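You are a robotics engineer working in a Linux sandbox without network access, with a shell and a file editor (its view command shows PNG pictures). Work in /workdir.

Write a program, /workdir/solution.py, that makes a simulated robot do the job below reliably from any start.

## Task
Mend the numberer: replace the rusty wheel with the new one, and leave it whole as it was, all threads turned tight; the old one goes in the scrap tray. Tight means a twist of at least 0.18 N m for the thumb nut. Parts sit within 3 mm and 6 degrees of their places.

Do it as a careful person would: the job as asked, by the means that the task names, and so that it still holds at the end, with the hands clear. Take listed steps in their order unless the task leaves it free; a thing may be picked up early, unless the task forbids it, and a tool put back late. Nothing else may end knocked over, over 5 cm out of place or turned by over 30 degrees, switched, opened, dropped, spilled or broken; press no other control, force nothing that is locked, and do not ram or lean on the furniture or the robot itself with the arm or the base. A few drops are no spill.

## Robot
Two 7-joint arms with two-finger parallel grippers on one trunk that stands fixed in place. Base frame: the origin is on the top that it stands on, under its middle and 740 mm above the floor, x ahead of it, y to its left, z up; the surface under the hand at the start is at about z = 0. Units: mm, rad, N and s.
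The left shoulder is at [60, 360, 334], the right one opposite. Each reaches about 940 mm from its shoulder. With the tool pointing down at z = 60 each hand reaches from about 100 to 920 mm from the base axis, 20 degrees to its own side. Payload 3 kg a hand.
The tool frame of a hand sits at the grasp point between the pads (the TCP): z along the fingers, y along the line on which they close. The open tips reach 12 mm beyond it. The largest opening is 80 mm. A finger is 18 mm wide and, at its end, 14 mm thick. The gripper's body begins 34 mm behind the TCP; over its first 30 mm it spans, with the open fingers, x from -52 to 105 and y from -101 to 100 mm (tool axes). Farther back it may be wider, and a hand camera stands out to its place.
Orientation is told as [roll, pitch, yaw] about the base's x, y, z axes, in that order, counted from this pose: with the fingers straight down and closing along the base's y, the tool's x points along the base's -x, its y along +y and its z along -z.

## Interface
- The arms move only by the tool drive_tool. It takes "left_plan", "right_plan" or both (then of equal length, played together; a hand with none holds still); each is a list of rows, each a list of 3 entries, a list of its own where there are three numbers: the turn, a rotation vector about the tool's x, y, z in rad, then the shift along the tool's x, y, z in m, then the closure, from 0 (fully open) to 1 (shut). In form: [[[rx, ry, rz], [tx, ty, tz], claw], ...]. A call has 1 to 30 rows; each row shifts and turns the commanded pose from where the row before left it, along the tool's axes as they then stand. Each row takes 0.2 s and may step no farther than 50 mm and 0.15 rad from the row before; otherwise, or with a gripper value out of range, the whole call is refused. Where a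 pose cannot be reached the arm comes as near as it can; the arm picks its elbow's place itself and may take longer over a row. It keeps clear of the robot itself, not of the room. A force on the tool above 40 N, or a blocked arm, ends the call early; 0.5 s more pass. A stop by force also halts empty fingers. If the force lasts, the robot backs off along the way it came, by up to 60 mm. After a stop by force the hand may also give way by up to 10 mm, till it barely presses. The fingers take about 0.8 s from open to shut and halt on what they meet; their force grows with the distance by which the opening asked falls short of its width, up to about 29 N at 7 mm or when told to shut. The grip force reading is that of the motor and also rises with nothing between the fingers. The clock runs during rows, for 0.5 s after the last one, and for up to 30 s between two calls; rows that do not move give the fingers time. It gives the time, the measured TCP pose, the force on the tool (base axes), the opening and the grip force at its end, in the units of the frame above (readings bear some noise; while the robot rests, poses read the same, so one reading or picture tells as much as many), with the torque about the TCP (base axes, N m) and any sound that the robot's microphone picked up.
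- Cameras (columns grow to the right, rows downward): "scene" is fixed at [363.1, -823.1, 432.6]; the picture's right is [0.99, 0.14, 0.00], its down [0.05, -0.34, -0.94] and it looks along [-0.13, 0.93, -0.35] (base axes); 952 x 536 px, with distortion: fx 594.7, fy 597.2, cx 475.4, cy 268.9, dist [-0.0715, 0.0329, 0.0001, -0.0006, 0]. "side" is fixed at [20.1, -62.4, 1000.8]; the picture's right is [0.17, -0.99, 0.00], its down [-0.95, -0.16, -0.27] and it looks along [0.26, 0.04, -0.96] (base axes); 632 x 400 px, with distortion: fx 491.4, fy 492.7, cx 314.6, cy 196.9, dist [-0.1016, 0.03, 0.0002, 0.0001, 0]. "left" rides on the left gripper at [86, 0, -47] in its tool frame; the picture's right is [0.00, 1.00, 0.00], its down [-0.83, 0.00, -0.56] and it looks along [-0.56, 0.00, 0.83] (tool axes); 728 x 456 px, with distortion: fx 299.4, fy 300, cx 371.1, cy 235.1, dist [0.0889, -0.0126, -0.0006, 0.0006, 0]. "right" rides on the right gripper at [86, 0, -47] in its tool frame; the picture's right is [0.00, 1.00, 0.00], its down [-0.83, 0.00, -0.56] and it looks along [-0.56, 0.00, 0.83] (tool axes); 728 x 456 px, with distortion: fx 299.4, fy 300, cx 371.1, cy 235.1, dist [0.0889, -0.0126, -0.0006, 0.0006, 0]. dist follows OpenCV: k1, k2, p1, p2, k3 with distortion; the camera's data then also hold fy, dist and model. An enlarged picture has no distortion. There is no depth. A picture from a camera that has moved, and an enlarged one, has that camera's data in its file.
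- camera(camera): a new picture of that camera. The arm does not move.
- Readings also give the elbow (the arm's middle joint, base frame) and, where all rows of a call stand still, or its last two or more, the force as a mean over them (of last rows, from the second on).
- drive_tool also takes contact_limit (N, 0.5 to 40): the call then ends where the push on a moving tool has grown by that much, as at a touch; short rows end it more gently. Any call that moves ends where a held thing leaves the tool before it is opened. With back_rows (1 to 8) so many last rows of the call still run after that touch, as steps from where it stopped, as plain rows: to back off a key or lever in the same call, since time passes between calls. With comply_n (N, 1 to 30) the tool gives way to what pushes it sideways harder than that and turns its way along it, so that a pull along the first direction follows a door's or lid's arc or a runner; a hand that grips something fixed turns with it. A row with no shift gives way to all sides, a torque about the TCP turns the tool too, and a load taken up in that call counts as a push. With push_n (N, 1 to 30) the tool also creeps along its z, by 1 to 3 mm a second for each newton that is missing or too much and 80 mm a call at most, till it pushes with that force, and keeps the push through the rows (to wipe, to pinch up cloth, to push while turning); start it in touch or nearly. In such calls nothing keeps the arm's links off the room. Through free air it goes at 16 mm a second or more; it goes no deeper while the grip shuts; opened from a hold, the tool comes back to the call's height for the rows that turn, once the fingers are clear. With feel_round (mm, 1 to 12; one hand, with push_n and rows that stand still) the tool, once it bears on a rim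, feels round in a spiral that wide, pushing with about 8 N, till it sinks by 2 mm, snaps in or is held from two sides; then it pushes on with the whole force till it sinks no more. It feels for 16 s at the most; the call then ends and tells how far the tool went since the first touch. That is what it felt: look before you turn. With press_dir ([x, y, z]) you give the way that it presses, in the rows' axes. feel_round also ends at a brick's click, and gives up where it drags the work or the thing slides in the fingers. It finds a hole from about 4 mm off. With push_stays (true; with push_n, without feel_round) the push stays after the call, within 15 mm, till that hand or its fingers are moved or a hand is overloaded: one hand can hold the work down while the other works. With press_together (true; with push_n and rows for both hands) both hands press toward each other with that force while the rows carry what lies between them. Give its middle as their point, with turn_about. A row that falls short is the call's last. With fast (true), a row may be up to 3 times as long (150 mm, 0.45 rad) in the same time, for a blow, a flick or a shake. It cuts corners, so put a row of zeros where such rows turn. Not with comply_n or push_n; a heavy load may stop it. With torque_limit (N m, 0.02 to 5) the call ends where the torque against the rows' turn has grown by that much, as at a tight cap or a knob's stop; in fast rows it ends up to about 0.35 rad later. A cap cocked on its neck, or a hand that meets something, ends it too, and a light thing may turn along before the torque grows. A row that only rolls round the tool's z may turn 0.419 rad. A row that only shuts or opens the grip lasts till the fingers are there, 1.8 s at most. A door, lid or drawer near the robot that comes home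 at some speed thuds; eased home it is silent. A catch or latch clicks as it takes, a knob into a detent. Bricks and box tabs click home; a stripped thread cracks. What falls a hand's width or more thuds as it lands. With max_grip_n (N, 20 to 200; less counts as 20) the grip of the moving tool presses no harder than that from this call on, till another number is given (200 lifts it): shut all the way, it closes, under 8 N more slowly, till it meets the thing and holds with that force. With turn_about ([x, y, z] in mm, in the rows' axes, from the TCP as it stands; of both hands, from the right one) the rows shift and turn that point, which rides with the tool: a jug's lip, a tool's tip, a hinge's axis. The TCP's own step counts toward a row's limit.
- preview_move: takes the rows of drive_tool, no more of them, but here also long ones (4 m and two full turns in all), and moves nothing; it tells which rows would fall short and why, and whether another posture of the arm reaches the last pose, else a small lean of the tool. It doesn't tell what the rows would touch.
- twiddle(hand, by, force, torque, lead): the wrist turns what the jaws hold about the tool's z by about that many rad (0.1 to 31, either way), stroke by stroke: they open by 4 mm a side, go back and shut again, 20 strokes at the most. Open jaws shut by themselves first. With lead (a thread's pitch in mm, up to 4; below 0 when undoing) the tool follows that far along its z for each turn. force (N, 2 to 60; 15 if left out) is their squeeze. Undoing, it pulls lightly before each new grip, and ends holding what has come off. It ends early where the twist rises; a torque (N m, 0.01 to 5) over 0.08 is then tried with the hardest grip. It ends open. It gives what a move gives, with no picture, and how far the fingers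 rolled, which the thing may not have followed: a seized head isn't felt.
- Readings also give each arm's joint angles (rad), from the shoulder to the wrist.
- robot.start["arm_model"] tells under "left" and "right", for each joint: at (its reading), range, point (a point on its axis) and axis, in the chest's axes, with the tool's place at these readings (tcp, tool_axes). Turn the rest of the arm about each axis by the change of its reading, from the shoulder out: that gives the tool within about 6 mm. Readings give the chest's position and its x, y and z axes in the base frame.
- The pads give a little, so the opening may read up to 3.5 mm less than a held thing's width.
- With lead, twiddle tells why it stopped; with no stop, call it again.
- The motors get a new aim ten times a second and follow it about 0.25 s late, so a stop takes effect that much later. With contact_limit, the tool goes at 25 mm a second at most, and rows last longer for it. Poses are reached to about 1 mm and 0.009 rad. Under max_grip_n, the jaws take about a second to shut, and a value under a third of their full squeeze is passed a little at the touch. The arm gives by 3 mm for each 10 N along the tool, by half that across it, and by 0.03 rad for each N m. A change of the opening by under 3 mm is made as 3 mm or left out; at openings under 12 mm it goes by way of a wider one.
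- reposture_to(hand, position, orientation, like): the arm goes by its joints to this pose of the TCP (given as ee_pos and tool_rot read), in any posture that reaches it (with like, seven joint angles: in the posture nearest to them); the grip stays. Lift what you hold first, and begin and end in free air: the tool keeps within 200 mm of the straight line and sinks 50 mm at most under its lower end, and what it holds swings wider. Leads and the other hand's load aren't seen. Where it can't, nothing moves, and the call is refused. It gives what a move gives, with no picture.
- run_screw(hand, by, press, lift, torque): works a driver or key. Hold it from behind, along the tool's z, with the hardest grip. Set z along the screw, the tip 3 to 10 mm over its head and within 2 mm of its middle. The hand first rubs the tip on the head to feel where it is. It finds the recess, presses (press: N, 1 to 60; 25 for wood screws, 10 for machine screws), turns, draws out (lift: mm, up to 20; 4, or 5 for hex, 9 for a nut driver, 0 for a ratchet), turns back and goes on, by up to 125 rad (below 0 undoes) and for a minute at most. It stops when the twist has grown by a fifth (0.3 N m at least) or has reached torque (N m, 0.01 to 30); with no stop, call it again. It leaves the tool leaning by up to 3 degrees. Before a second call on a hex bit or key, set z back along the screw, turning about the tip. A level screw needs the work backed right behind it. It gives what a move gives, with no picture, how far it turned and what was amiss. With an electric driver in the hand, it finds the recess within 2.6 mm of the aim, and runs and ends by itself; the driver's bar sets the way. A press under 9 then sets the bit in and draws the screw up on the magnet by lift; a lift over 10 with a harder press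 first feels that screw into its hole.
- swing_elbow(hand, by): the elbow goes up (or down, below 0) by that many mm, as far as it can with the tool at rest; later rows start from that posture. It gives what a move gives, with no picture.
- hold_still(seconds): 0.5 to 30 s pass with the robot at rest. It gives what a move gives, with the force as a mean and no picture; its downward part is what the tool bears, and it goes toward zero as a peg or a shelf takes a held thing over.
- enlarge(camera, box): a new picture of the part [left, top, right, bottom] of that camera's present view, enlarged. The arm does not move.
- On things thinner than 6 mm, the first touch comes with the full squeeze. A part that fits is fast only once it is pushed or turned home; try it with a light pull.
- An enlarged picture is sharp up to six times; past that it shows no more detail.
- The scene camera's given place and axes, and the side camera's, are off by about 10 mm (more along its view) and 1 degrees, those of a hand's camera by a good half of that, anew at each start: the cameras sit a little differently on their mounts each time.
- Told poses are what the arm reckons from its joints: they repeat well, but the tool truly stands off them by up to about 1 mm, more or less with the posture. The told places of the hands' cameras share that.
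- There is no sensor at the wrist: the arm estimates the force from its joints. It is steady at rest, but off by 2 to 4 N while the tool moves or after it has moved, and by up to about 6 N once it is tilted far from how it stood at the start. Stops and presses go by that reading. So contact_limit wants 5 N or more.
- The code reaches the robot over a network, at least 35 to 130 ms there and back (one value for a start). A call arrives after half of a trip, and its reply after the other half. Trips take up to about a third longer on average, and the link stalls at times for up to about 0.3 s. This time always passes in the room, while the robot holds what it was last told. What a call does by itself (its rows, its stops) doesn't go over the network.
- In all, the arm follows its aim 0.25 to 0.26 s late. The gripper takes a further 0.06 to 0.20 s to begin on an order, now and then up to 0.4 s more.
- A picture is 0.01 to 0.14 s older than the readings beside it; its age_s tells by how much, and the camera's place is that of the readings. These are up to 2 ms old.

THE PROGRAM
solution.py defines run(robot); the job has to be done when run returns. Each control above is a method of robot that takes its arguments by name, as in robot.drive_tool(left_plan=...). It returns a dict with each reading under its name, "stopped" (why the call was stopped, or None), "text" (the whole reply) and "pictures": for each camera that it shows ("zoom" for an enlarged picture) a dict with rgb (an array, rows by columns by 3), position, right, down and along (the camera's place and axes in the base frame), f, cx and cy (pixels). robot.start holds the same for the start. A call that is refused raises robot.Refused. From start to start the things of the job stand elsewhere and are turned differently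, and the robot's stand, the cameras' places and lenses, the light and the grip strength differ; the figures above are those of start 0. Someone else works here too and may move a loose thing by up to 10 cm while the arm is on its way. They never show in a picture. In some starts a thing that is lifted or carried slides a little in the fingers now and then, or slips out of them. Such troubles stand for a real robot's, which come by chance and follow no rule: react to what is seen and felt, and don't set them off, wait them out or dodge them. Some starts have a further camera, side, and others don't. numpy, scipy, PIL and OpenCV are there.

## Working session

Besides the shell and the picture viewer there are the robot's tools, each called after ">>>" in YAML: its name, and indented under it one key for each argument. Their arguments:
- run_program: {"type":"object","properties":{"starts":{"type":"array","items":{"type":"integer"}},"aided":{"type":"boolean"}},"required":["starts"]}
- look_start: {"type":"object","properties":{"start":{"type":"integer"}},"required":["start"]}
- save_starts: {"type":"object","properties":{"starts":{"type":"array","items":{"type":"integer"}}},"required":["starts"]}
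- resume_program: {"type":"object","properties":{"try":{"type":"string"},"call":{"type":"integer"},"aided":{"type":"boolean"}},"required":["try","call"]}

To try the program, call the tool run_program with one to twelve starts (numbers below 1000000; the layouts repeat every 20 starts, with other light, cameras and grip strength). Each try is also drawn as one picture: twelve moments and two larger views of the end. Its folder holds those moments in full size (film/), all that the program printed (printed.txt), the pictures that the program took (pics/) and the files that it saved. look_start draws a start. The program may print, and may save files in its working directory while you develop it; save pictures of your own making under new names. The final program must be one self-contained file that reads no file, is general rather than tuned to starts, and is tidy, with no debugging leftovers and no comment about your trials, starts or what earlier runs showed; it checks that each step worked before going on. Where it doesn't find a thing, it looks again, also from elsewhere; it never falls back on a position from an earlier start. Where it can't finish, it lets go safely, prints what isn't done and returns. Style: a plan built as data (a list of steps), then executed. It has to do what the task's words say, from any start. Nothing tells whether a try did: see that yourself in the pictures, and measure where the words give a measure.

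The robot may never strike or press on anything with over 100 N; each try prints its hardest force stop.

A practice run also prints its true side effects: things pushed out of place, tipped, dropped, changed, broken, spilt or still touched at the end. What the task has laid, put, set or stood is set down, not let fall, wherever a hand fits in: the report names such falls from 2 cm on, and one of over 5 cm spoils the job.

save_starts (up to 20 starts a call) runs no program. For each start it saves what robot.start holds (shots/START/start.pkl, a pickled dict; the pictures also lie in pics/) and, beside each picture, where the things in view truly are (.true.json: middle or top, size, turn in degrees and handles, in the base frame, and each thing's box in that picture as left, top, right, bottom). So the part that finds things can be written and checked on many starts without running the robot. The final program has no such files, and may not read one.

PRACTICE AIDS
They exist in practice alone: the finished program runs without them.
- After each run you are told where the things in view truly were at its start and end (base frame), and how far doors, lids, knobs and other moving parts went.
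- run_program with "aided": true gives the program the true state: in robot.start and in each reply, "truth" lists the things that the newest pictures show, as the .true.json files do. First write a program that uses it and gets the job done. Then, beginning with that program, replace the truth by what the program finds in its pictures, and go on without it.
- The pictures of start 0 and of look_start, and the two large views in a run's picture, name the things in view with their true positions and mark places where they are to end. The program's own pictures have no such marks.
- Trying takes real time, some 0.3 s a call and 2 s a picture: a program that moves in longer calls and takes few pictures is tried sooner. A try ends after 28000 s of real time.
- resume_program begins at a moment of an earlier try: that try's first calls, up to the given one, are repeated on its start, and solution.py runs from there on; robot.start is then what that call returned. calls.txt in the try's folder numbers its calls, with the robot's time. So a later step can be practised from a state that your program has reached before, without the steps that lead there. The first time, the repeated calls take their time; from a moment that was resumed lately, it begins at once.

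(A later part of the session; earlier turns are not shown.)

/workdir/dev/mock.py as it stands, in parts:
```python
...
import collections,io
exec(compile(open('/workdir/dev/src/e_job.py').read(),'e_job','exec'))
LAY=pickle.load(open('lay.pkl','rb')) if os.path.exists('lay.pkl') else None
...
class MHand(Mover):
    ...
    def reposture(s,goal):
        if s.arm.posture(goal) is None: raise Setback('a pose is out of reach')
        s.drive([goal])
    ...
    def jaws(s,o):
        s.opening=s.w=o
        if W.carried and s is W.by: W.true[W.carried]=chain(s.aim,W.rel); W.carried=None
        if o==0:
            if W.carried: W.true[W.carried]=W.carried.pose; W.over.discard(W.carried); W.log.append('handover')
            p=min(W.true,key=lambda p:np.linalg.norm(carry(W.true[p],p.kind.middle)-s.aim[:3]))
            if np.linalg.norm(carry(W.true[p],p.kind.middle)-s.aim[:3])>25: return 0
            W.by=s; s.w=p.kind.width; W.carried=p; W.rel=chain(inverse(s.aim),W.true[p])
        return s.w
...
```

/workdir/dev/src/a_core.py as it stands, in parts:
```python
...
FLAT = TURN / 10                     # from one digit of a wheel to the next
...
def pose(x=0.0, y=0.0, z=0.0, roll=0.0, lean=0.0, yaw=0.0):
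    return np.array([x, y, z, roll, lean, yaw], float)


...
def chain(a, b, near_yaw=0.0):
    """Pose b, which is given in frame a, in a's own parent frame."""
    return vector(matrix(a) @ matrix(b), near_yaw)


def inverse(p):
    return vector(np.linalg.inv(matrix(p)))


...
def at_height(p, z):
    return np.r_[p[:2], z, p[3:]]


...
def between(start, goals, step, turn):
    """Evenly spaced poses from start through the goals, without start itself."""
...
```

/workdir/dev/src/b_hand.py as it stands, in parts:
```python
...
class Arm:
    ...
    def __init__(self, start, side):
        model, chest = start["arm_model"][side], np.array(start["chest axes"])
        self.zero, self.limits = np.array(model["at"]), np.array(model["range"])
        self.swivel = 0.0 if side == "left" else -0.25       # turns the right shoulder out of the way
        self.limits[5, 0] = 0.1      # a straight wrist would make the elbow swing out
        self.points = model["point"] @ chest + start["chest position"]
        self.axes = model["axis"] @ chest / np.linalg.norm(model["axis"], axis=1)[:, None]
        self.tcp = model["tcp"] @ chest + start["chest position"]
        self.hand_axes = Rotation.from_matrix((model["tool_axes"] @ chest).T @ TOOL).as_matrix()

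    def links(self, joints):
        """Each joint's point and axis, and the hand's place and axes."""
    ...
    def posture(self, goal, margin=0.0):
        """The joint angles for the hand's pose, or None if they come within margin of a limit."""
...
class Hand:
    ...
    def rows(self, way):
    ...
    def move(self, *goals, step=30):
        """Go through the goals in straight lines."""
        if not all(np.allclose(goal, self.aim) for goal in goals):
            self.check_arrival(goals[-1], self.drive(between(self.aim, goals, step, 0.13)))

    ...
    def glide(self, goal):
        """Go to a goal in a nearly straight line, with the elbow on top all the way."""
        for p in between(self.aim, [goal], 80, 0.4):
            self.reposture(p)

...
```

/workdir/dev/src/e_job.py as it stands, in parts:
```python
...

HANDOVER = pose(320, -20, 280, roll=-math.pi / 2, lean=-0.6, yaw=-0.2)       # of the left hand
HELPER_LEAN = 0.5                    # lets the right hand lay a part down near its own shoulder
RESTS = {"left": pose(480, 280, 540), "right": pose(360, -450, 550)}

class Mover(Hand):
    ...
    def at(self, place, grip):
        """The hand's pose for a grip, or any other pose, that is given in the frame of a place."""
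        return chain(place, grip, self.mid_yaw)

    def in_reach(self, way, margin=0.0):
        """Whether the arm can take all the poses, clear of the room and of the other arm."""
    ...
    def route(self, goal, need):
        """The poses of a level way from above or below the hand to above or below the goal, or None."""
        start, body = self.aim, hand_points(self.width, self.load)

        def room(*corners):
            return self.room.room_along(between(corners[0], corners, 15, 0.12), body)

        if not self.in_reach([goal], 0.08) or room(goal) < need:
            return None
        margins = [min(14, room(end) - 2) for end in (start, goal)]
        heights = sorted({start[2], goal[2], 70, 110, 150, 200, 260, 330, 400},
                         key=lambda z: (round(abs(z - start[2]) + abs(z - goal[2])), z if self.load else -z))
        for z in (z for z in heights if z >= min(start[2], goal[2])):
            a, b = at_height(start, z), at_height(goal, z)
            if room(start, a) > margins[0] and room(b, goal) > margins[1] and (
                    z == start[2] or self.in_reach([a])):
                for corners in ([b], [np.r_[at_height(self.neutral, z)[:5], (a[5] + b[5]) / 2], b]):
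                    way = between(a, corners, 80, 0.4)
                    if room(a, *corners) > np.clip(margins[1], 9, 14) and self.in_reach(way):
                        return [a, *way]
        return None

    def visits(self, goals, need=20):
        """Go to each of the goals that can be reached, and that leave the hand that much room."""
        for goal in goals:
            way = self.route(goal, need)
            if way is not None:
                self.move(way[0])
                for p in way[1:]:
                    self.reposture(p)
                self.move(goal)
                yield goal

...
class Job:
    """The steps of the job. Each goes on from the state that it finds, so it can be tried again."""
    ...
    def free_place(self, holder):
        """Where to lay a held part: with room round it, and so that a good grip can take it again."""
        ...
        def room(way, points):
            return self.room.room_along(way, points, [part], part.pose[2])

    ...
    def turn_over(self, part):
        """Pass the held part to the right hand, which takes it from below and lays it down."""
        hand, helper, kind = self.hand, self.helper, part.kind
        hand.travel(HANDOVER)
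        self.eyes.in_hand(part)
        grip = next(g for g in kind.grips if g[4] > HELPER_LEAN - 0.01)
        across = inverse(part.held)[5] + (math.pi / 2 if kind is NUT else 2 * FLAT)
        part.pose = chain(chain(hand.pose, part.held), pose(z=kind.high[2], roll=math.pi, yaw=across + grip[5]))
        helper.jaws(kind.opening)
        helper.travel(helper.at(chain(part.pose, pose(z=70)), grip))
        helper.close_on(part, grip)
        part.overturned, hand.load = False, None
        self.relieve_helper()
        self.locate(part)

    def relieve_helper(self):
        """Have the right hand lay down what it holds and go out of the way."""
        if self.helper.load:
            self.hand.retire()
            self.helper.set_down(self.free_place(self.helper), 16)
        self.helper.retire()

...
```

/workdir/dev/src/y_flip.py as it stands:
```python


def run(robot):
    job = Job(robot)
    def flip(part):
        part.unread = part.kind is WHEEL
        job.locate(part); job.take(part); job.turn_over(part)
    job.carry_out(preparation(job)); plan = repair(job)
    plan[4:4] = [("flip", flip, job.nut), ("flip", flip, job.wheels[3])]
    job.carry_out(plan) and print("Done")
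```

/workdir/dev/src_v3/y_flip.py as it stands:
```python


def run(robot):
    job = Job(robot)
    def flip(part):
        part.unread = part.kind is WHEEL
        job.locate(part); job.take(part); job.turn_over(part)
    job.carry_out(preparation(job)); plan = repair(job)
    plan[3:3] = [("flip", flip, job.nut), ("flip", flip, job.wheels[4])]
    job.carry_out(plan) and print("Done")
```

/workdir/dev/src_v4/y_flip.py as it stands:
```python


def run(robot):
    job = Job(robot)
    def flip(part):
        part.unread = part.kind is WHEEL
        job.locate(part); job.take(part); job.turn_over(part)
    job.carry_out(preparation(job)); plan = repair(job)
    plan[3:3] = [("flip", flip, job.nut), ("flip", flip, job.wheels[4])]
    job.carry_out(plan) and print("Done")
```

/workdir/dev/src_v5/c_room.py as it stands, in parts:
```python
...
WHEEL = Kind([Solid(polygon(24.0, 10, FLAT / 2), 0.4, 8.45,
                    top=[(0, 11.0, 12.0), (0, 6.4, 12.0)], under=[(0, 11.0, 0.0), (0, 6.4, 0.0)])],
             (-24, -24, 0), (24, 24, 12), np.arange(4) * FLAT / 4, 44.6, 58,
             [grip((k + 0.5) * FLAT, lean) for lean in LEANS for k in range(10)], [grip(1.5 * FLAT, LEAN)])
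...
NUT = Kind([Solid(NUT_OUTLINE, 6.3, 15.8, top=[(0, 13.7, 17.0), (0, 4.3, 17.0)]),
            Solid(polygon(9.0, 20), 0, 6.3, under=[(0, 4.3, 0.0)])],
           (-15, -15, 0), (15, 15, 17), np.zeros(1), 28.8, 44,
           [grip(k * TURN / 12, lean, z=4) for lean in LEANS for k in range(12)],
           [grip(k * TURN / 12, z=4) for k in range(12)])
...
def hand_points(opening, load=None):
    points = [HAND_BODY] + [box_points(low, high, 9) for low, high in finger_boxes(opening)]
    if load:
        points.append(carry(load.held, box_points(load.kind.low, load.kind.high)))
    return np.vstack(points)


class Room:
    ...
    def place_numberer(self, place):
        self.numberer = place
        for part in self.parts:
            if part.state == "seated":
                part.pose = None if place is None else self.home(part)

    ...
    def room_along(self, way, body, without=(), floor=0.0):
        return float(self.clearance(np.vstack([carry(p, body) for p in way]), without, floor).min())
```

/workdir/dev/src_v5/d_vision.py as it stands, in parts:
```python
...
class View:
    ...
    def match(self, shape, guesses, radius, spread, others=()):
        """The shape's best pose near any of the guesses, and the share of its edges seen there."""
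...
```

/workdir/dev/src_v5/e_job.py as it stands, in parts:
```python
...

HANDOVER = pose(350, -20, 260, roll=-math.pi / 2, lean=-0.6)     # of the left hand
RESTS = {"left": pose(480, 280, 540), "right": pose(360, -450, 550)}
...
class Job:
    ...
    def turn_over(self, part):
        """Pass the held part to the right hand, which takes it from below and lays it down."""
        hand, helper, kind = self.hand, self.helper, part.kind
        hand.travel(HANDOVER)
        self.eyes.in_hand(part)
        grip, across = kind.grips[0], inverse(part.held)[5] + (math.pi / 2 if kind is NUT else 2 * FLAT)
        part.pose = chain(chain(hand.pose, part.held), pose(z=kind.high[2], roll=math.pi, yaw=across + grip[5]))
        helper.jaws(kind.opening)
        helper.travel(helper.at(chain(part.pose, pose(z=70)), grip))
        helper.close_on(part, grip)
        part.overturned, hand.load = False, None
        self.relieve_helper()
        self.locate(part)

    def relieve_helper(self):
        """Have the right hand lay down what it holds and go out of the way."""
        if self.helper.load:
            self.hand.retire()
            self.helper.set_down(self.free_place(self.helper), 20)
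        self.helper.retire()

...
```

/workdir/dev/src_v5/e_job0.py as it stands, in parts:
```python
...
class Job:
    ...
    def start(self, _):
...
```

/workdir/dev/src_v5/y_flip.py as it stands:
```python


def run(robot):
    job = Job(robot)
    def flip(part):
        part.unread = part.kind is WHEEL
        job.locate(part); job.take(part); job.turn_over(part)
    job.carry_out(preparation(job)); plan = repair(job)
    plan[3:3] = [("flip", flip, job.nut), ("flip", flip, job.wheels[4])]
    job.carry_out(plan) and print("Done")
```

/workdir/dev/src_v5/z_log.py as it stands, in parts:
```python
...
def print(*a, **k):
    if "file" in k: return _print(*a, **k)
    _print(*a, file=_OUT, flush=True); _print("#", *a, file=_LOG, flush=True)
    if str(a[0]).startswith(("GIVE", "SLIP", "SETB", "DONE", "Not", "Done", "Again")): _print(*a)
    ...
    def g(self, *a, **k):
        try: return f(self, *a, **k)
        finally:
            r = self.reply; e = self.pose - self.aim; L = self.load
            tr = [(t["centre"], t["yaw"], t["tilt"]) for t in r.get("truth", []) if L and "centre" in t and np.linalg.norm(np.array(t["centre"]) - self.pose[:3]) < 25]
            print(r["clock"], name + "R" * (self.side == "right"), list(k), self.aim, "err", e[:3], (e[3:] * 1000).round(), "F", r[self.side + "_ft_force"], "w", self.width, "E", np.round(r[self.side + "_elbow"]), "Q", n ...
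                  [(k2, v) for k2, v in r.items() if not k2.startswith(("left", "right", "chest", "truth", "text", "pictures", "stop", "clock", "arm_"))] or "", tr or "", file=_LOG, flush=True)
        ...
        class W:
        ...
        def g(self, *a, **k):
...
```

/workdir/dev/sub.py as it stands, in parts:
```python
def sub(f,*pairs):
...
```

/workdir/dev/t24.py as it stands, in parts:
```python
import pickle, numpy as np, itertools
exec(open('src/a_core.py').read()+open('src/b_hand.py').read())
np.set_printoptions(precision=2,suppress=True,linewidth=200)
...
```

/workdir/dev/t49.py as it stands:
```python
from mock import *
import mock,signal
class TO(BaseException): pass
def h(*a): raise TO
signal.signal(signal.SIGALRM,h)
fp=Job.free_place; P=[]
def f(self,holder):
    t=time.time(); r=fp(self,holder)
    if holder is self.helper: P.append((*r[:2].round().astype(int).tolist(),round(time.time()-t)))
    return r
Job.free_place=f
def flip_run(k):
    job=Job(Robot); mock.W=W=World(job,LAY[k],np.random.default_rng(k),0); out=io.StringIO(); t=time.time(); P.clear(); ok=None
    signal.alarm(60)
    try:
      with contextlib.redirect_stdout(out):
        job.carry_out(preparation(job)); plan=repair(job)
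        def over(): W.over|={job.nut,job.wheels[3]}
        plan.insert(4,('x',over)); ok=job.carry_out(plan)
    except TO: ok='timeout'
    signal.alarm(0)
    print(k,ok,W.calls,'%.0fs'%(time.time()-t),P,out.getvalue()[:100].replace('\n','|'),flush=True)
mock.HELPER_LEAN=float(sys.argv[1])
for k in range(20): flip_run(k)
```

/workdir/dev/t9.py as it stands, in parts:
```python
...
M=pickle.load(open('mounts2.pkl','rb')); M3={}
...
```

View /workdir/runs/036_start66/film.png

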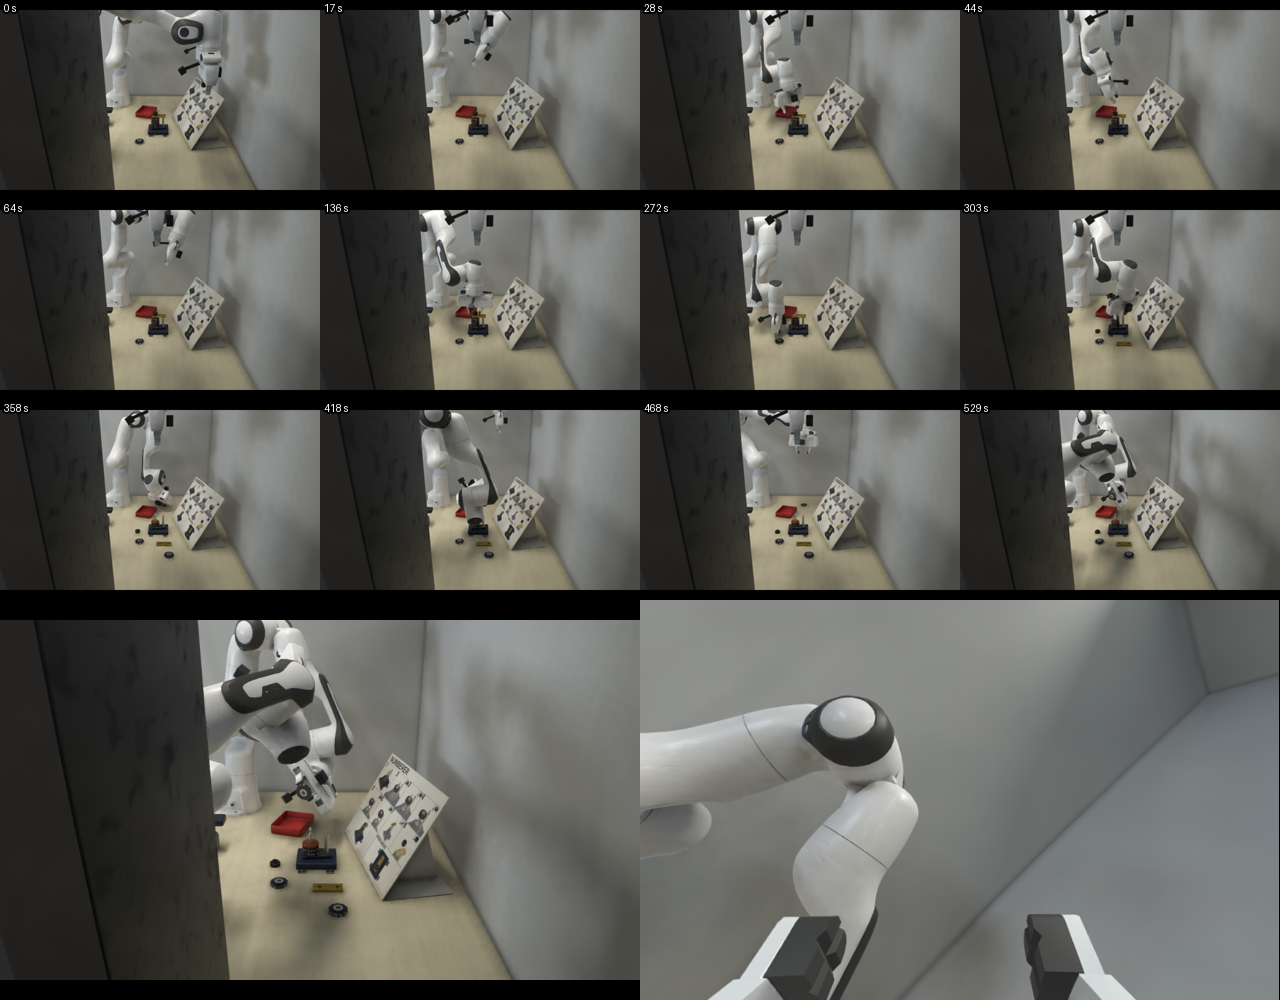

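```bash
cd /workdir/dev; grep -h -A14 "STEP turn_over" ../runs/03[0-3]_*/moves.txt 2>/dev/null | head -0; python - <<'E'
from mock import *
job=Job(Robot); print(job.helper.arm.limits.round(2).tolist())
E
cat > t53.py <<'E'
from mock import *
J=[]
for k in (19,12,0,10,11,3,7):
    job=Job(Robot); R=job.room; R.place_numberer(LAY[k]['N']); R.leaflet=LAY[k]['leaflet']; R.tray=LAY[k]['tray']
    for p in (job.nut,job.bridge): p.state='lost'
    J.append(job)
def marg(h,p):
    j=h.arm.posture(p)
    if j is None: return -1,9
    m=np.minimum(j-h.arm.limits[:,0],h.arm.limits[:,1]-j); m[3]=9; return m.min(),j[3]
B44,B58=hand_points(44),hand_points(58); rows=[]
for x,y,z,lean,yaw,hl in itertools.product((320,350,380),(-20,20,60),(270,310),(-0.9,-0.6,-.3,0),(0,-.2,-.4),(float(sys.argv[1]),)):
    H=pose(x,y,z,roll=-math.pi/2,lean=lean,yaw=yaw); job=J[0]; M=[marg(job.hand,H)]; ways=[]
    for kind in (WHEEL,NUT):
        held=inverse(kind.grips[0]); g=next(g for g in kind.grips if g[4]>hl-.01); across=kind.grips[0][5]+(math.pi/2 if kind is NUT else 2*FLAT)
        P=chain(chain(H,held),pose(z=kind.high[2],roll=math.pi,yaw=across+g[5]))
        ways+=[job.helper.at(chain(P,pose(z=z)),g) for z in (60,0)]
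    M+=[marg(job.helper,w) for w in ways]; M=np.array(M)
    if M[:,0].min()<.15 or M[:,1].max()>2.78: continue
    r=[round(min(j.room.room_along([H],B44),j.room.room_along(ways,B58))) for j in J]
    rows.append((min(r),x,y,z,lean,yaw,hl,round(M[:,0].min(),2),round(M[0,1],2),round(M[1:,1].max(),2),r))
for r in sorted(rows)[::-1][:14]: print(*r)
E
(OMP_NUM_THREADS=1 python t53.py 0.5 > o1.txt &); OMP_NUM_THREADS=1 python t53.py 0.35 >o2.txt; while pgrep -f "t53.py 0" >/dev/null; do sleep 1; done; cat o1.txt; echo; cat o2.txt
```

```text
[[-2.86, 2.86], [-1.73, 1.73], [-2.86, 2.86], [0.1, 3.04], [-2.86, 2.86], [0.1, 3.12], [-3.65, 2.08]]
13 350 60 310 -0.6 -0.2 0.5 0.71 2.76 2.78 [13, 44, 50, 42, 66, 53, 42]
12 350 60 310 -0.9 -0.2 0.5 0.86 2.76 2.74 [12, 42, 77, 64, 69, 55, 64]
8 350 20 310 -0.9 -0.2 0.5 0.96 2.72 2.77 [8, 44, 80, 72, 82, 66, 72]
-2 350 -20 270 -0.9 -0.2 0.5 1.0 2.65 2.76 [-2, 32, 49, 42, 66, 42, 42]
-7 380 -20 310 -0.6 -0.2 0.5 0.95 2.58 2.76 [-7, 24, 83, 74, 95, 68, 74]
-7 350 60 270 -0.6 -0.2 0.5 0.72 2.75 2.74 [-7, 26, 13, 5, 33, 17, 5]
-8 380 -20 310 -0.9 -0.2 0.5 1.05 2.58 2.71 [-8, 27, 83, 80, 94, 80, 80]
-8 350 60 270 -0.9 -0.2 0.5 0.87 2.75 2.7 [-8, 23, 42, 24, 33, 16, 24]
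-11 380 60 310 -0.3 -0.2 0.5 0.56 2.68 2.76 [-11, 24, 50, 42, 55, 42, 42]
-11 350 20 270 -0.6 -0.2 0.5 0.84 2.7 2.77 [-11, 24, 23, 15, 48, 28, 15]
-12 350 20 270 -0.9 -0.2 0.5 0.97 2.7 2.74 [-12, 24, 40, 32, 49, 28, 32]
-13 380 60 310 -0.6 -0.2 0.5 0.74 2.68 2.7 [-13, 18, 63, 50, 56, 42, 50]
-13 380 60 270 -0.9 -0.4 0.5 0.66 2.53 2.77 [6, -13, 40, 25, 33, 17, 25]
-14 380 60 310 -0.9 -0.2 0.5 0.88 2.67 2.65 [-14, 18, 81, 72, 73, 63, 72]

19 380 20 310 -0.9 -0.2 0.35 0.88 2.63 2.78 [21, 19, 88, 80, 88, 80, 80]
18 380 60 310 -0.6 -0.2 0.35 0.67 2.68 2.77 [22, 18, 70, 62, 75, 61, 62]
18 380 60 310 -0.9 -0.2 0.35 0.78 2.67 2.74 [25, 18, 91, 79, 81, 70, 79]
9 350 -20 310 -0.9 0 0.35 0.77 2.75 2.72 [9, 64, 96, 87, 101, 87, 89]
8 350 -20 310 -0.6 0 0.35 0.77 2.75 2.76 [8, 65, 90, 82, 110, 86, 82]
2 380 60 270 -0.6 -0.2 0.35 0.67 2.66 2.74 [2, 4, 37, 29, 38, 26, 29]
2 380 -20 270 -0.9 -0.2 0.35 0.99 2.57 2.77 [2, 7, 57, 49, 63, 48, 49]
-1 380 20 270 -0.9 -0.2 0.35 0.88 2.62 2.75 [1, -1, 49, 40, 48, 41, 40]
-2 380 60 270 -0.9 -0.2 0.35 0.78 2.66 2.71 [5, -2, 52, 42, 42, 35, 42]
-10 350 -20 270 -0.9 0 0.35 0.75 2.74 2.68 [-10, 44, 58, 50, 69, 50, 50]
-11 350 -20 270 -0.3 0 0.35 0.75 2.74 2.77 [-11, 44, 55, 48, 68, 53, 48]
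-11 350 -20 270 -0.6 0 0.35 0.75 2.74 2.72 [-11, 45, 56, 49, 73, 51, 49]
-14 380 20 310 0 0 0.35 0.75 2.74 2.77 [-14, 40, 81, 72, 95, 78, 72]
-16 380 -20 310 -0.9 0 0.35 0.81 2.67 2.63 [-16, 39, 74, 62, 99, 87, 70]/workdir/dev/t53.py:16: UserWarning: Gimbal lock detected. Setting third angle to zero since it is not possible to uniquely determine all angles.
  P=chain(chain(H,held),pose(z=kind.high[2],roll=math.pi,yaw=across+g[5]))
/workdir/dev/t53.py:17: UserWarning: Gimbal lock detected. Setting third angle to zero since it is not possible to uniquely determine all angles.
  ways+=[job.helper.at(chain(P,pose(z=z)),g) for z in (60,0)]
/workdir/dev/t53.py:16: UserWarning: Gimbal lock detected. Setting third angle to zero since it is not possible to uniquely determine all angles.
  P=chain(chain(H,held),pose(z=kind.high[2],roll=math.pi,yaw=across+g[5]))
/workdir/dev/t53.py:17: UserWarning: Gimbal lock detected. Setting third angle to zero since it is not possible to uniquely determine all angles.
  ways+=[job.helper.at(chain(P,pose(z=z)),g) for z in (60,0)]
```

```bash
cd /workdir/dev; python - <<'E'
from sub import sub
sub('e_job.py',
('HANDOVER = pose(320, -20, 280, roll=-math.pi / 2, lean=-0.6, yaw=-0.2)       # of the left hand','HANDOVER = pose(350, -20, 260, roll=-math.pi / 2, lean=-0.6)     # of the left hand'),
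(('HELPER_LEAN = ','RESTS = {'),''),
('''        grip = next(g for g in kind.grips if g[4] > HELPER_LEAN - 0.01)
        across = inverse(part.held)[5] + (math.pi / 2 if kind is NUT else 2 * FLAT)
''','''        grip, across = kind.grips[0], inverse(part.held)[5] + (math.pi / 2 if kind is NUT else 2 * FLAT)
'''),
('''        part.overturned, hand.load = False, None
''','''        part.overturned, hand.load = False, None
        part.held = chain(pose(lean=-0.5), part.held)    # to be laid down tipped, or the arm would be too cramped
'''),
('''                self.move(way[0])
                for p in way[1:]:
                    self.reposture(p)
                self.move(goal)
''','''                self.climb(way[0])
                for p in way[1:]:
                    self.reposture(p)
                self.climb(goal)
'''),
('''    def visits(self''','''    def climb(self, goal):
        """Go straight up or down; high above the table joint by joint, lest the elbow swing out."""
        low, high = sorted((self.aim[2], goal[2]))
        if low > 200 and high > low + 60:
            self.glide(goal)
        else:
            self.move(goal)

    def visits(self'''),
('self.free_place(self.helper), 16)','self.free_place(self.helper), 20)'))
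E
sed -i 's/if W.carried and s is W.by: W.true\[W.carried\]=chain(s.aim,W.rel); W.carried=None/if W.carried and s is W.by: W.true[W.carried]=chain(s.aim,W.rel)*([1,1,0,0,0,1] if s.side=="right" else 1); W.carried=None/' mock.py
cat > t54.py <<'E'
import glob,re,sys,numpy as np
for run in sorted(glob.glob(sys.argv[1])):
    try: L=open(run+'/moves.txt').read().splitlines()
    except: continue
    R={'L':[],'R':[]}
    for l in L[8:]:
        m=re.match(r'([\d.]+) (drive|reposture|twiddle)(R?) .* E \[(.*?)\] Q \[(.*?)\]',l)
        if m and float(m[1])>14: R[m[3] or 'L'].append([m[2]=='drive',*map(float,m[4].split()),*map(float,m[5].split())])
    s=run[-12:]
    for k,v in R.items():
        if v:
            v=np.array(v); d=v[v[:,0]==1]
            s+=' %s elbow|y| %.0f zmin %.0f fold %.2f (drive %.2f)'%(k,np.abs(v[:,2]).max(),v[:,3].min(),v[:,7].max(),d[:,7].max())
    print(s)
E
python t54.py '../runs/03[0-6]_*'
```

```text
/030_start12 L elbow|y| 426 zmin 458 fold 2.87 (drive 2.87) R elbow|y| 478 zmin 554 fold 2.89 (drive 2.89)
s/030_start9 L elbow|y| 413 zmin 505 fold 2.85 (drive 2.81) R elbow|y| 403 zmin 354 fold 2.89 (drive 2.89)
/031_start12 L elbow|y| 458 zmin 457 fold 3.00 (drive 3.00) R elbow|y| 545 zmin 412 fold 2.89 (drive 2.89)
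/031_start19 L elbow|y| 470 zmin 393 fold 2.97 (drive 2.97) R elbow|y| 542 zmin 549 fold 2.89 (drive 2.89)
s/031_start9 L elbow|y| 414 zmin 374 fold 2.85 (drive 2.81) R elbow|y| 561 zmin 538 fold 2.89 (drive 2.89)
/032_start40 L elbow|y| 368 zmin 412 fold 2.86 (drive 2.86)
/032_start41 L elbow|y| 355 zmin 380 fold 2.92 (drive 2.92)
/032_start42 L elbow|y| 408 zmin 380 fold 2.96 (drive 2.96)
/032_start43 L elbow|y| 317 zmin 333 fold 2.65 (drive 2.65)
/032_start44 L elbow|y| 405 zmin 393 fold 2.97 (drive 2.97)
/032_start45 L elbow|y| 325 zmin 362 fold 2.58 (drive 2.58)
/032_start46 L elbow|y| 385 zmin 369 fold 2.89 (drive 2.89)
/032_start47 L elbow|y| 396 zmin 395 fold 2.94 (drive 2.94)
/032_start48 L elbow|y| 388 zmin 402 fold 2.93 (drive 2.93)
/032_start49 L elbow|y| 367 zmin 355 fold 2.77 (drive 2.77)
/033_start42 L elbow|y| 407 zmin 370 fold 2.95 (drive 2.95)
/033_start43 L elbow|y| 334 zmin 352 fold 2.50 (drive 2.49)
/033_start49 L elbow|y| 415 zmin 378 fold 3.00 (drive 3.00)
/033_start50 L elbow|y| 400 zmin 408 fold 2.82 (drive 2.82)
/033_start51 L elbow|y| 359 zmin 433 fold 2.81 (drive 2.81)
/033_start52 L elbow|y| 388 zmin 384 fold 2.86 (drive 2.86)
/033_start53 L elbow|y| 391 zmin 335 fold 2.97 (drive 2.97)
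/033_start54 L elbow|y| 364 zmin 339 fold 2.77 (drive 2.76)
/034_start55 L elbow|y| 466 zmin 333 fold 2.96 (drive 2.96)
/034_start56 L elbow|y| 422 zmin 476 fold 2.99 (drive 2.99)
/034_start59 L elbow|y| 446 zmin 515 fold 2.99 (drive 2.99) R elbow|y| 396 zmin 620 fold 2.16 (drive 2.16)
/034_start62 L elbow|y| 416 zmin 369 fold 2.98 (drive 2.98)
/034_start67 L elbow|y| 417 zmin 394 fold 2.96 (drive 2.96)
/034_start72 L elbow|y| 457 zmin 526 fold 2.96 (drive 2.96)
/035_start57 L elbow|y| 384 zmin 373 fold 2.86 (drive 2.86)
/035_start58 L elbow|y| 380 zmin 416 fold 2.92 (drive 2.92)
/035_start59 L elbow|y| 447 zmin 515 fold 2.98 (drive 2.98)
/035_start60 L elbow|y| 370 zmin 412 fold 2.92 (drive 2.92)
/035_start61 L elbow|y| 414 zmin 397 fold 2.72 (drive 2.72)
/035_start63 L elbow|y| 316 zmin 356 fold 2.57 (drive 2.57)
/035_start64 L elbow|y| 411 zmin 396 fold 2.96 (drive 2.96)
/035_start92 L elbow|y| 389 zmin 458 fold 2.96 (drive 2.96)
/036_start60 L elbow|y| 407 zmin 344 fold 2.93 (drive 2.93) R elbow|y| 517 zmin 589 fold 2.93 (drive 2.93)
/036_start66 L elbow|y| 413 zmin 370 fold 2.96 (drive 2.85) R elbow|y| 671 zmin 435 fold 2.99 (drive 2.99)
/036_start69 L elbow|y| 408 zmin 364 fold 3.02 (drive 3.02) R elbow|y| 496 zmin 579 fold 2.90 (drive 2.90)
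/036_start70 L elbow|y| 409 zmin 412 fold 2.84 (drive 2.81) R elbow|y| 503 zmin 589 fold 2.90 (drive 2.90)
/036_start72 L elbow|y| 388 zmin 458 fold 2.87 (drive 2.87)
/036_start79 L elbow|y| 446 zmin 538 fold 2.98 (drive 2.98) R elbow|y| 499 zmin 516 fold 2.96 (drive 2.90)
```

```bash
cd /workdir/dev; python - <<'E'
s=open('t49.py').read()
s=s.replace("mock.HELPER_LEAN=float(sys.argv[1])\nfor k in range(20)","""d0=MHand.drive; F=[]
def drive(s,way,**kw):
    if s.side=='right' and mock.W.calls>12:
        for p in way:
            j=s.arm.posture(p); F.append((9,0) if j is None else (j[3],s.arm.links(j)[0][3][1]))
    return d0(s,way,**kw)
MHand.drive=drive
for k in range(int(sys.argv[1]),20,2)""").replace("P.clear();","P.clear(); F.clear();").replace("P,out","P,np.abs(F).max(0).round(2),out")
open('t49.py','w').write(s)
E
(OMP_NUM_THREADS=1 timeout 560 python t49.py 0 > o1.txt 2>&1 &); OMP_NUM_THREADS=1 timeout 560 python t49.py 1 > o2.txt 2>&1; while pgrep -f "t49.py 0" >/dev/null; do sleep 2; done; cut -c1-170 o1.txt o2.txt
```

```text
0 True 410 13s [(260, -275, 1), (360, -200, 1)] [  2.96 486.84] 
2 True 417 10s [(385, -325, 1), (360, -225, 1)] [  2.98 514.99] 
4 True 423 14s [(185, 0, 1), (360, -225, 1)] [  2.92 506.23] 
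6 True 400 10s [(260, -250, 1), (360, -225, 1)] [  2.99 486.84] 
8 True 405 13s [(385, 75, 0), (360, -200, 1)] [  2.92 486.84] 
10 True 432 14s [(185, 0, 1), (360, -225, 0)] [  2.92 506.23] 
12 True 451 16s [(210, -200, 1), (310, -150, 1)] [  2.98 514.22] 
14 True 402 7s [(385, -275, 1), (385, -175, 0)] [  9.   540.95] 
16 True 390 7s [(360, -200, 0), (385, -175, 0)] [  2.99 542.74] 
18 True 392 5s [(360, -225, 0), (385, -225, 0)] [  9.   560.45] 
1 True 428 13s [(185, 0, 1), (360, -225, 0)] [  2.92 506.23] 
3 True 421 14s [(410, -325, 1), (385, -225, 0)] [  2.92 492.35] 
5 True 393 8s [(260, -100, 0), (385, -225, 0)] [  9.   591.96] 
7 True 409 18s [(335, -325, 2), (360, -225, 1)] [  2.92 486.84] 
9 True 400 6s [(435, -250, 0), (385, -225, 0)] [  2.92 494.58] 
11 True 410 10s [(385, -275, 1), (385, -175, 0)] [  9.   540.95] 
13 True 402 7s [(360, -225, 0), (385, -225, 0)] [  9.   560.45] 
15 True 390 6s [(385, -275, 0), (385, -175, 0)] [  9.   540.95] 
17 True 403 8s [(385, -275, 1), (385, -175, 0)] [  9.   540.95] 
19 True 459 15s [(185, -175, 1), (235, -100, 0)] [  2.98 492.22] 
```

```bash
cd /workdir/dev; python - <<'E'
from sub import sub
sub('b_hand.py',
('''        self.limits[5, 0] = 0.1      # a straight wrist would make the elbow swing out
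''','''        self.limits[5, 0] = 0.1      # a straight wrist would make the elbow swing out
        self.limits[3, 1] -= 0.08 * (side == "right")        # and so would a fully folded right arm
'''))
sub('e_job.py',
('''            if room(start, a) > margins[0] and room(b, goal) > margins[1] and (
                    z == start[2] or self.in_reach([a])):
''','''            if (room(start, a) > margins[0] and room(b, goal) > margins[1]
                    and (z == start[2] or self.in_reach(between(start, [a], 60, 1)))
                    and self.in_reach(between(b, [goal], 60, 1))):
'''),
('''        low, high = sorted((self.aim[2], goal[2]))
        if low > 200 and high > low + 60:
            self.glide(goal)
        else:
            self.move(goal)
''','''        first, last = max(self.aim[2], 200), max(goal[2], 200)
        if abs(last - first) > 60:
            self.move(at_height(self.aim, first))
            self.glide(at_height(goal, last))
        self.move(goal)
'''))
E
(OMP_NUM_THREADS=1 timeout 560 python t49.py 0 > o1.txt 2>&1 &); OMP_NUM_THREADS=1 timeout 560 python t49.py 1 > o2.txt 2>&1; while pgrep -f "t49.py 0" >/dev/null; do sleep 2; done; cut -c1-170 o1.txt o2.txt
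```

```text
0 True 430 22s [(460, 350, 10), (360, -200, 1)] [  2.92 486.84] 
2 True 442 11s [(410, -325, 1), (360, -225, 1)] [  2.92 491.57] 
4 True 443 15s [(185, 0, 1), (360, -225, 1)] [  2.92 506.23] 
6 True 428 11s [(260, -250, 1), (360, -225, 0)] [  2.93 486.84] 
8 True 428 14s [(385, 75, 0), (360, -200, 1)] [  2.92 486.84] 
10 True 452 15s [(185, 0, 1), (360, -225, 0)] [  2.92 506.23] 
12 True 491 18s [(235, 250, 2), (310, -150, 1)] [  2.92 486.84] 
14 True 426 6s [(485, 125, 0), (385, -175, 0)] [  2.92 486.84] 
16 True 411 6s [(385, -200, 0), (385, -175, 0)] [  2.93 529.58] 
18 True 416 5s [(410, -250, 0), (385, -225, 0)] [  2.94 516.49] 
1 True 448 13s [(185, 0, 1), (360, -225, 0)] [  2.92 506.23] 
3 True 449 14s [(410, -325, 1), (385, -225, 0)] [  2.92 491.57] 
5 True 418 10s [(360, 100, 0), (385, -225, 0)] [  2.92 486.84] 
7 True 431 21s [(335, -325, 2), (360, -225, 1)] [  2.92 486.84] 
9 True 423 7s [(435, -250, 0), (385, -225, 0)] [  2.92 494.33] 
11 True 430 11s [(385, -275, 1), (385, -175, 0)] [  2.92 511.3 ] 
13 True 421 8s [(385, -225, 1), (385, -225, 0)] [  2.92 486.84] 
15 True 411 6s [(385, -275, 1), (385, -175, 0)] [  2.92 511.3 ] 
17 True 423 8s [(385, -275, 1), (385, -175, 0)] [  2.92 511.3 ] 
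19 True 476 18s [(260, 150, 5), (235, -100, 0)] [  2.92 486.84] 
```

```bash
cd /workdir/dev; ./build.sh z_log.py y_flip.py
```

```text
1664 /workdir/solution.py
```

>>> run_program:
  starts: [66,79,72,78,80,76]
  aided: true

```text
start 66: the program ran to its end; ended at 1517 s after 1443 calls; force stops 0; side effects: none; picture: runs/037_start66/film.png
truly, at the start (base frame, mm): wheel middle [335.0, -75.0, 36.0], turned -90.0 degrees; wheel middle [335.0, -75.0, 48.0], turned -90.0 degrees; wheel middle [256.0, -203.0, 6.0], turned 120.0 degrees; wheel middle [335.0, -75.0, 72.0], turned -90.0 degrees; wheel middle [335.0, -75.0, 84.0], turned -90.0 degrees; brass bridge middle [356.0, -75.0, 96.0], turned -90.0 degrees; thumb nut middle [335.0, -75.0, 108.0], turned -90.0 degrees; rusty wheel middle [335.0, -75.0, 60.0], turned -90.0 degrees; scrap tray top [266.0, 165.0, 4.0], turned -107.0 degrees; numberer leaflet middle [576.0, -57.0, 133.0], turned -79.0 degrees
truly, at the end (base frame, mm): wheel middle [335.0, -75.0, 36.0], turned -90.0 degrees; wheel middle [335.0, -75.0, 48.0], turned -90.0 degrees; wheel middle [335.0, -75.0, 60.0], turned -90.0 degrees; wheel middle [107.0, 187.0, 22.0], turned -49.0 degrees; wheel middle [335.0, -75.0, 72.0], turned -90.0 degrees; brass bridge middle [386.0, -225.0, 5.0], turned -90.0 degrees; thumb nut middle [238.0, -102.0, 9.0], turned -36.0 degrees; rusty wheel middle [264.0, 169.0, 10.0], turned -7.0 degrees; scrap tray top [266.0, 167.0, 4.0], turned -107.0 degrees; numberer leaflet middle [576.0, -57.0, 133.0], turned -79.0 degrees
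Again, as there is no clear way for the hand.
Again, as there is no clear way for the hand.
Again, as there is no clear way for the hand.
Again, as there is no clear way for the hand.
Again, as there is no clear way for the hand.
Again, as there is no clear way for the hand.
Again, as there is no clear way for the hand.
Again, as there is no clear way for the hand.
Again, as there is no clear way for the hand.
Again, as the wheel 4 has left the fingers.
Again, as the wheel 5 is not where it was.
Again, as the wheel 5 is not in sight.
Again, as the wheel 5 is not in sight.
Again, as the wheel 5 is not in sight.
Again, as the wheel 5 is not in sight.
Again, as the wheel 5 is not in sight.
Again, as the wheel 5 is not in sight.
Again, as the wheel 5 is not in sight.
Again, as the wheel 5 is not in sight.
Again, as the wheel 5 is not in sight.
Again, as the wheel 5 is not in sight.
Again, as the wheel 5 is not in sight.
Not done, as the wheel 5 is not in sight: put on the wheel 5; put on the bridge; put on the thumb nut; tighten the thumb nut

start 79: the program ran to its end; ended at 1321 s after 741 calls; force stops 0; side effects: none; picture: runs/037_start79/film.png
truly, at the start (base frame, mm): wheel middle [235.0, 25.0, 36.0], turned -90.0 degrees; wheel middle [235.0, 25.0, 48.0], turned -90.0 degrees; wheel middle [214.0, -82.0, 6.0], turned -38.0 degrees; wheel middle [235.0, 25.0, 72.0], turned -90.0 degrees; wheel middle [235.0, 25.0, 84.0], turned -90.0 degrees; brass bridge middle [256.0, 25.0, 96.0], turned -90.0 degrees; thumb nut middle [235.0, 25.0, 108.0], turned -90.0 degrees; rusty wheel middle [235.0, 25.0, 60.0], turned -90.0 degrees; scrap tray top [295.0, 358.0, 4.0], turned -56.0 degrees; numberer leaflet middle [462.0, -71.0, 133.0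], turned -97.0 degrees; scrap tray middle [295.0, 358.0, 16.0], turned -56.0 degrees
truly, at the end (base frame, mm): wheel middle [235.0, 25.0, 36.0], turned -90.0 degrees; wheel middle [235.0, 25.0, 48.0], turned -90.0 degrees; wheel middle [235.0, 24.0, 60.0], turned -90.0 degrees; wheel middle [235.0, 25.0, 72.0], turned -90.0 degrees; wheel middle [235.0, 25.0, 84.0], turned -90.0 degrees; brass bridge middle [256.0, 25.0, 96.0], turned -90.0 degrees; thumb nut middle [235.0, 25.0, 108.0], turned -175.0 degrees; rusty wheel middle [305.0, 363.0, 10.0], turned 65.0 degrees; scrap tray top [295.0, 358.0, 4.0], turned -56.0 degrees; numberer leaflet middle [462.0, -71.0, 133.0], turned -97.0 degrees
Done

start 72: the program ran to its end; ended at 1192 s after 868 calls; force stops 0; side effects: none; picture: runs/037_start72/film.png
truly, at the start (base frame, mm): wheel middle [285.0, -25.0, 36.0], turned -90.0 degrees; wheel middle [285.0, -25.0, 48.0], turned -90.0 degrees; wheel middle [150.0, -210.0, 6.0], turned 15.0 degrees; wheel middle [285.0, -25.0, 72.0], turned -90.0 degrees; wheel middle [285.0, -25.0, 84.0], turned -90.0 degrees; brass bridge middle [306.0, -25.0, 96.0], turned -90.0 degrees; thumb nut middle [285.0, -25.0, 108.0], turned -90.0 degrees; rusty wheel middle [285.0, -25.0, 60.0], turned -90.0 degrees; scrap tray top [413.0, 299.0, 4.0], turned -102.0 degrees; numberer leaflet middle [511.0, -110.0, 133.0], turned -77.0 degrees; scrap tray middle [413.0, 299.0, 16.0], turned -102.0 degrees
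truly, at the end (base frame, mm): wheel middle [285.0, -25.0, 36.0], turned -90.0 degrees; wheel middle [285.0, -25.0, 48.0], turned -90.0 degrees; wheel middle [285.0, -25.0, 60.0], turned -90.0 degrees; wheel middle [312.0, -255.0, 12.0], turned -43.0 degrees; wheel middle [259.0, 150.0, 6.0], turned -90.0 degrees; brass bridge middle [361.0, -276.0, 5.0], turned -90.0 degrees; thumb nut middle [302.0, -144.0, 9.0], turned 32.0 degrees; scrap tray top [413.0, 299.0, 4.0], turned -102.0 degrees; numberer leaflet middle [511.0, -110.0, 133.0], turned -77.0 degrees
Again, as there is no clear way for the hand.
Again, as there is no clear way for the hand.
Again, as the new wheel has left the fingers.
Again, as the wheel 4 has left the fingers.
Again, as the wheel 4 is not where it was.
Again, as the wheel 4 is not where it was.
Again, as the wheel 4 is not where it was.
Again, as the wheel 4 is not where it was.
Again, as the wheel 4 is not where it was.
Again, as the wheel 4 is not where it was.
Again, as the wheel 4 is not where it was.
Again, as the wheel 4 is not where it was.
Again, as the wheel 4 is not where it was.
Again, as the wheel 4 is not where it was.
Again, as the wheel 4 is not where it was.
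Not done, as the wheel 4 is not where it was: put on the wheel 4; put on the wheel 5; put on the bridge; put on the thumb nut; tighten the thumb nut

start 78: the program ran to its end; ended at 1211 s after 699 calls; force stops 0; side effects: none; picture: runs/037_start78/film.png
truly, at the start (base frame, mm): wheel middle [385.0, -75.0, 36.0], turned -90.0 degrees; wheel middle [385.0, -75.0, 48.0], turned -90.0 degrees; wheel middle [392.0, -203.0, 6.0], turned -26.0 degrees; wheel middle [385.0, -75.0, 72.0], turned -90.0 degrees; wheel middle [385.0, -75.0, 84.0], turned -90.0 degrees; brass bridge middle [406.0, -75.0, 96.0], turned -90.0 degrees; thumb nut middle [385.0, -75.0, 108.0], turned -90.0 degrees; rusty wheel middle [385.0, -75.0, 60.0], turned -90.0 degrees; scrap tray top [281.0, 212.0, 4.0], turned -64.0 degrees; numberer leaflet middle [654.0, -184.0, 133.0], turned -97.0 degrees; scrap tray middle [281.0, 212.0, 16.0], turned -64.0 degrees
truly, at the end (base frame, mm): wheel middle [385.0, -75.0, 36.0], turned -90.0 degrees; wheel middle [385.0, -75.0, 48.0], turned -90.0 degrees; wheel middle [385.0, -75.0, 60.0], turned -90.0 degrees; wheel middle [385.0, -75.0, 72.0], turned -90.0 degrees; wheel middle [385.0, -75.0, 84.0], turned -90.0 degrees; brass bridge middle [406.0, -75.0, 96.0], turned -90.0 degrees; thumb nut middle [385.0, -75.0, 108.0], turned -148.0 degrees; rusty wheel middle [278.0, 213.0, 10.0], turned 36.0 degrees; scrap tray top [281.0, 212.0, 4.0], turned -64.0 degrees; scrap tray middle [281.0, 212.0, 16.0], turned -64.0 degrees; numberer leaflet middle [654.0, -184.0, 133.0], turned -97.0 degrees
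Again, as the new wheel is not where it was.
Done

start 80: the program ran to its end; ended at 1245 s after 741 calls; force stops 0; side effects: none; picture: runs/037_start80/film.png
truly, at the start (base frame, mm): wheel middle [285.0, -75.0, 36.0], turned -90.0 degrees; wheel middle [285.0, -75.0, 48.0], turned -90.0 degrees; wheel middle [285.0, 45.0, 6.0], turned 158.0 degrees; wheel middle [285.0, -75.0, 72.0], turned -90.0 degrees; wheel middle [285.0, -75.0, 84.0], turned -90.0 degrees; brass bridge middle [306.0, -75.0, 96.0], turned -90.0 degrees; thumb nut middle [285.0, -75.0, 108.0], turned -90.0 degrees; rusty wheel middle [285.0, -75.0, 60.0], turned -90.0 degrees; scrap tray top [368.0, 188.0, 4.0], turned -61.0 degrees; numberer leaflet middle [553.0, -175.0, 133.0], turned -91.0 degrees; scrap tray middle [368.0, 188.0, 16.0], turned -61.0 degrees
truly, at the end (base frame, mm): wheel middle [285.0, -75.0, 36.0], turned -90.0 degrees; wheel middle [285.0, -75.0, 48.0], turned -90.0 degrees; wheel middle [285.0, -76.0, 60.0], turned -90.0 degrees; wheel middle [285.0, -75.0, 72.0], turned -90.0 degrees; wheel middle [285.0, -76.0, 84.0], turned -90.0 degrees; brass bridge middle [306.0, -75.0, 96.0], turned -90.0 degrees; thumb nut middle [285.0, -75.0, 108.0], turned -21.0 degrees; rusty wheel middle [369.0, 191.0, 10.0], turned -78.0 degrees; scrap tray top [368.0, 188.0, 4.0], turned -61.0 degrees; numberer leaflet middle [553.0, -175.0, 133.0], turned -91.0 degrees; scrap tray middle [368.0, 188.0, 16.0], turned -61.0 degrees
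Again, as the wheel 5 does not sit in its place.
Again, as the wheel 5 does not sit in its place.
Done

start 76: the program ran to its end; ended at 1239 s after 675 calls; force stops 0; side effects: none; picture: runs/037_start76/film.png
truly, at the start (base frame, mm): wheel middle [385.0, -25.0, 36.0], turned -90.0 degrees; wheel middle [385.0, -25.0, 48.0], turned -90.0 degrees; wheel middle [367.0, -228.0, 6.0], turned -72.0 degrees; wheel middle [385.0, -25.0, 72.0], turned -90.0 degrees; wheel middle [385.0, -25.0, 84.0], turned -90.0 degrees; brass bridge middle [406.0, -25.0, 96.0], turned -90.0 degrees; thumb nut middle [385.0, -25.0, 108.0], turned -90.0 degrees; rusty wheel middle [385.0, -25.0, 60.0], turned -90.0 degrees; scrap tray top [373.0, 234.0, 4.0], turned -108.0 degrees; numberer leaflet middle [653.0, 42.0, 133.0], turned -90.0 degrees; scrap tray middle [373.0, 234.0, 16.0], turned -108.0 degrees
truly, at the end (base frame, mm): wheel middle [385.0, -25.0, 36.0], turned -90.0 degrees; wheel middle [385.0, -25.0, 48.0], turned -90.0 degrees; wheel middle [385.0, -25.0, 60.0], turned -91.0 degrees; wheel middle [385.0, -25.0, 72.0], turned -90.0 degrees; wheel middle [385.0, -26.0, 84.0], turned -90.0 degrees; brass bridge middle [406.0, -25.0, 96.0], turned -90.0 degrees; thumb nut middle [385.0, -25.0, 108.0], turned -110.0 degrees; rusty wheel middle [372.0, 235.0, 10.0], turned -7.0 degrees; scrap tray top [373.0, 234.0, 4.0], turned -108.0 degrees; numberer leaflet middle [653.0, 42.0, 133.0], turned -90.0 degrees; scrap tray middle [373.0, 234.0, 16.0], turned -108.0 degrees
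Done
```

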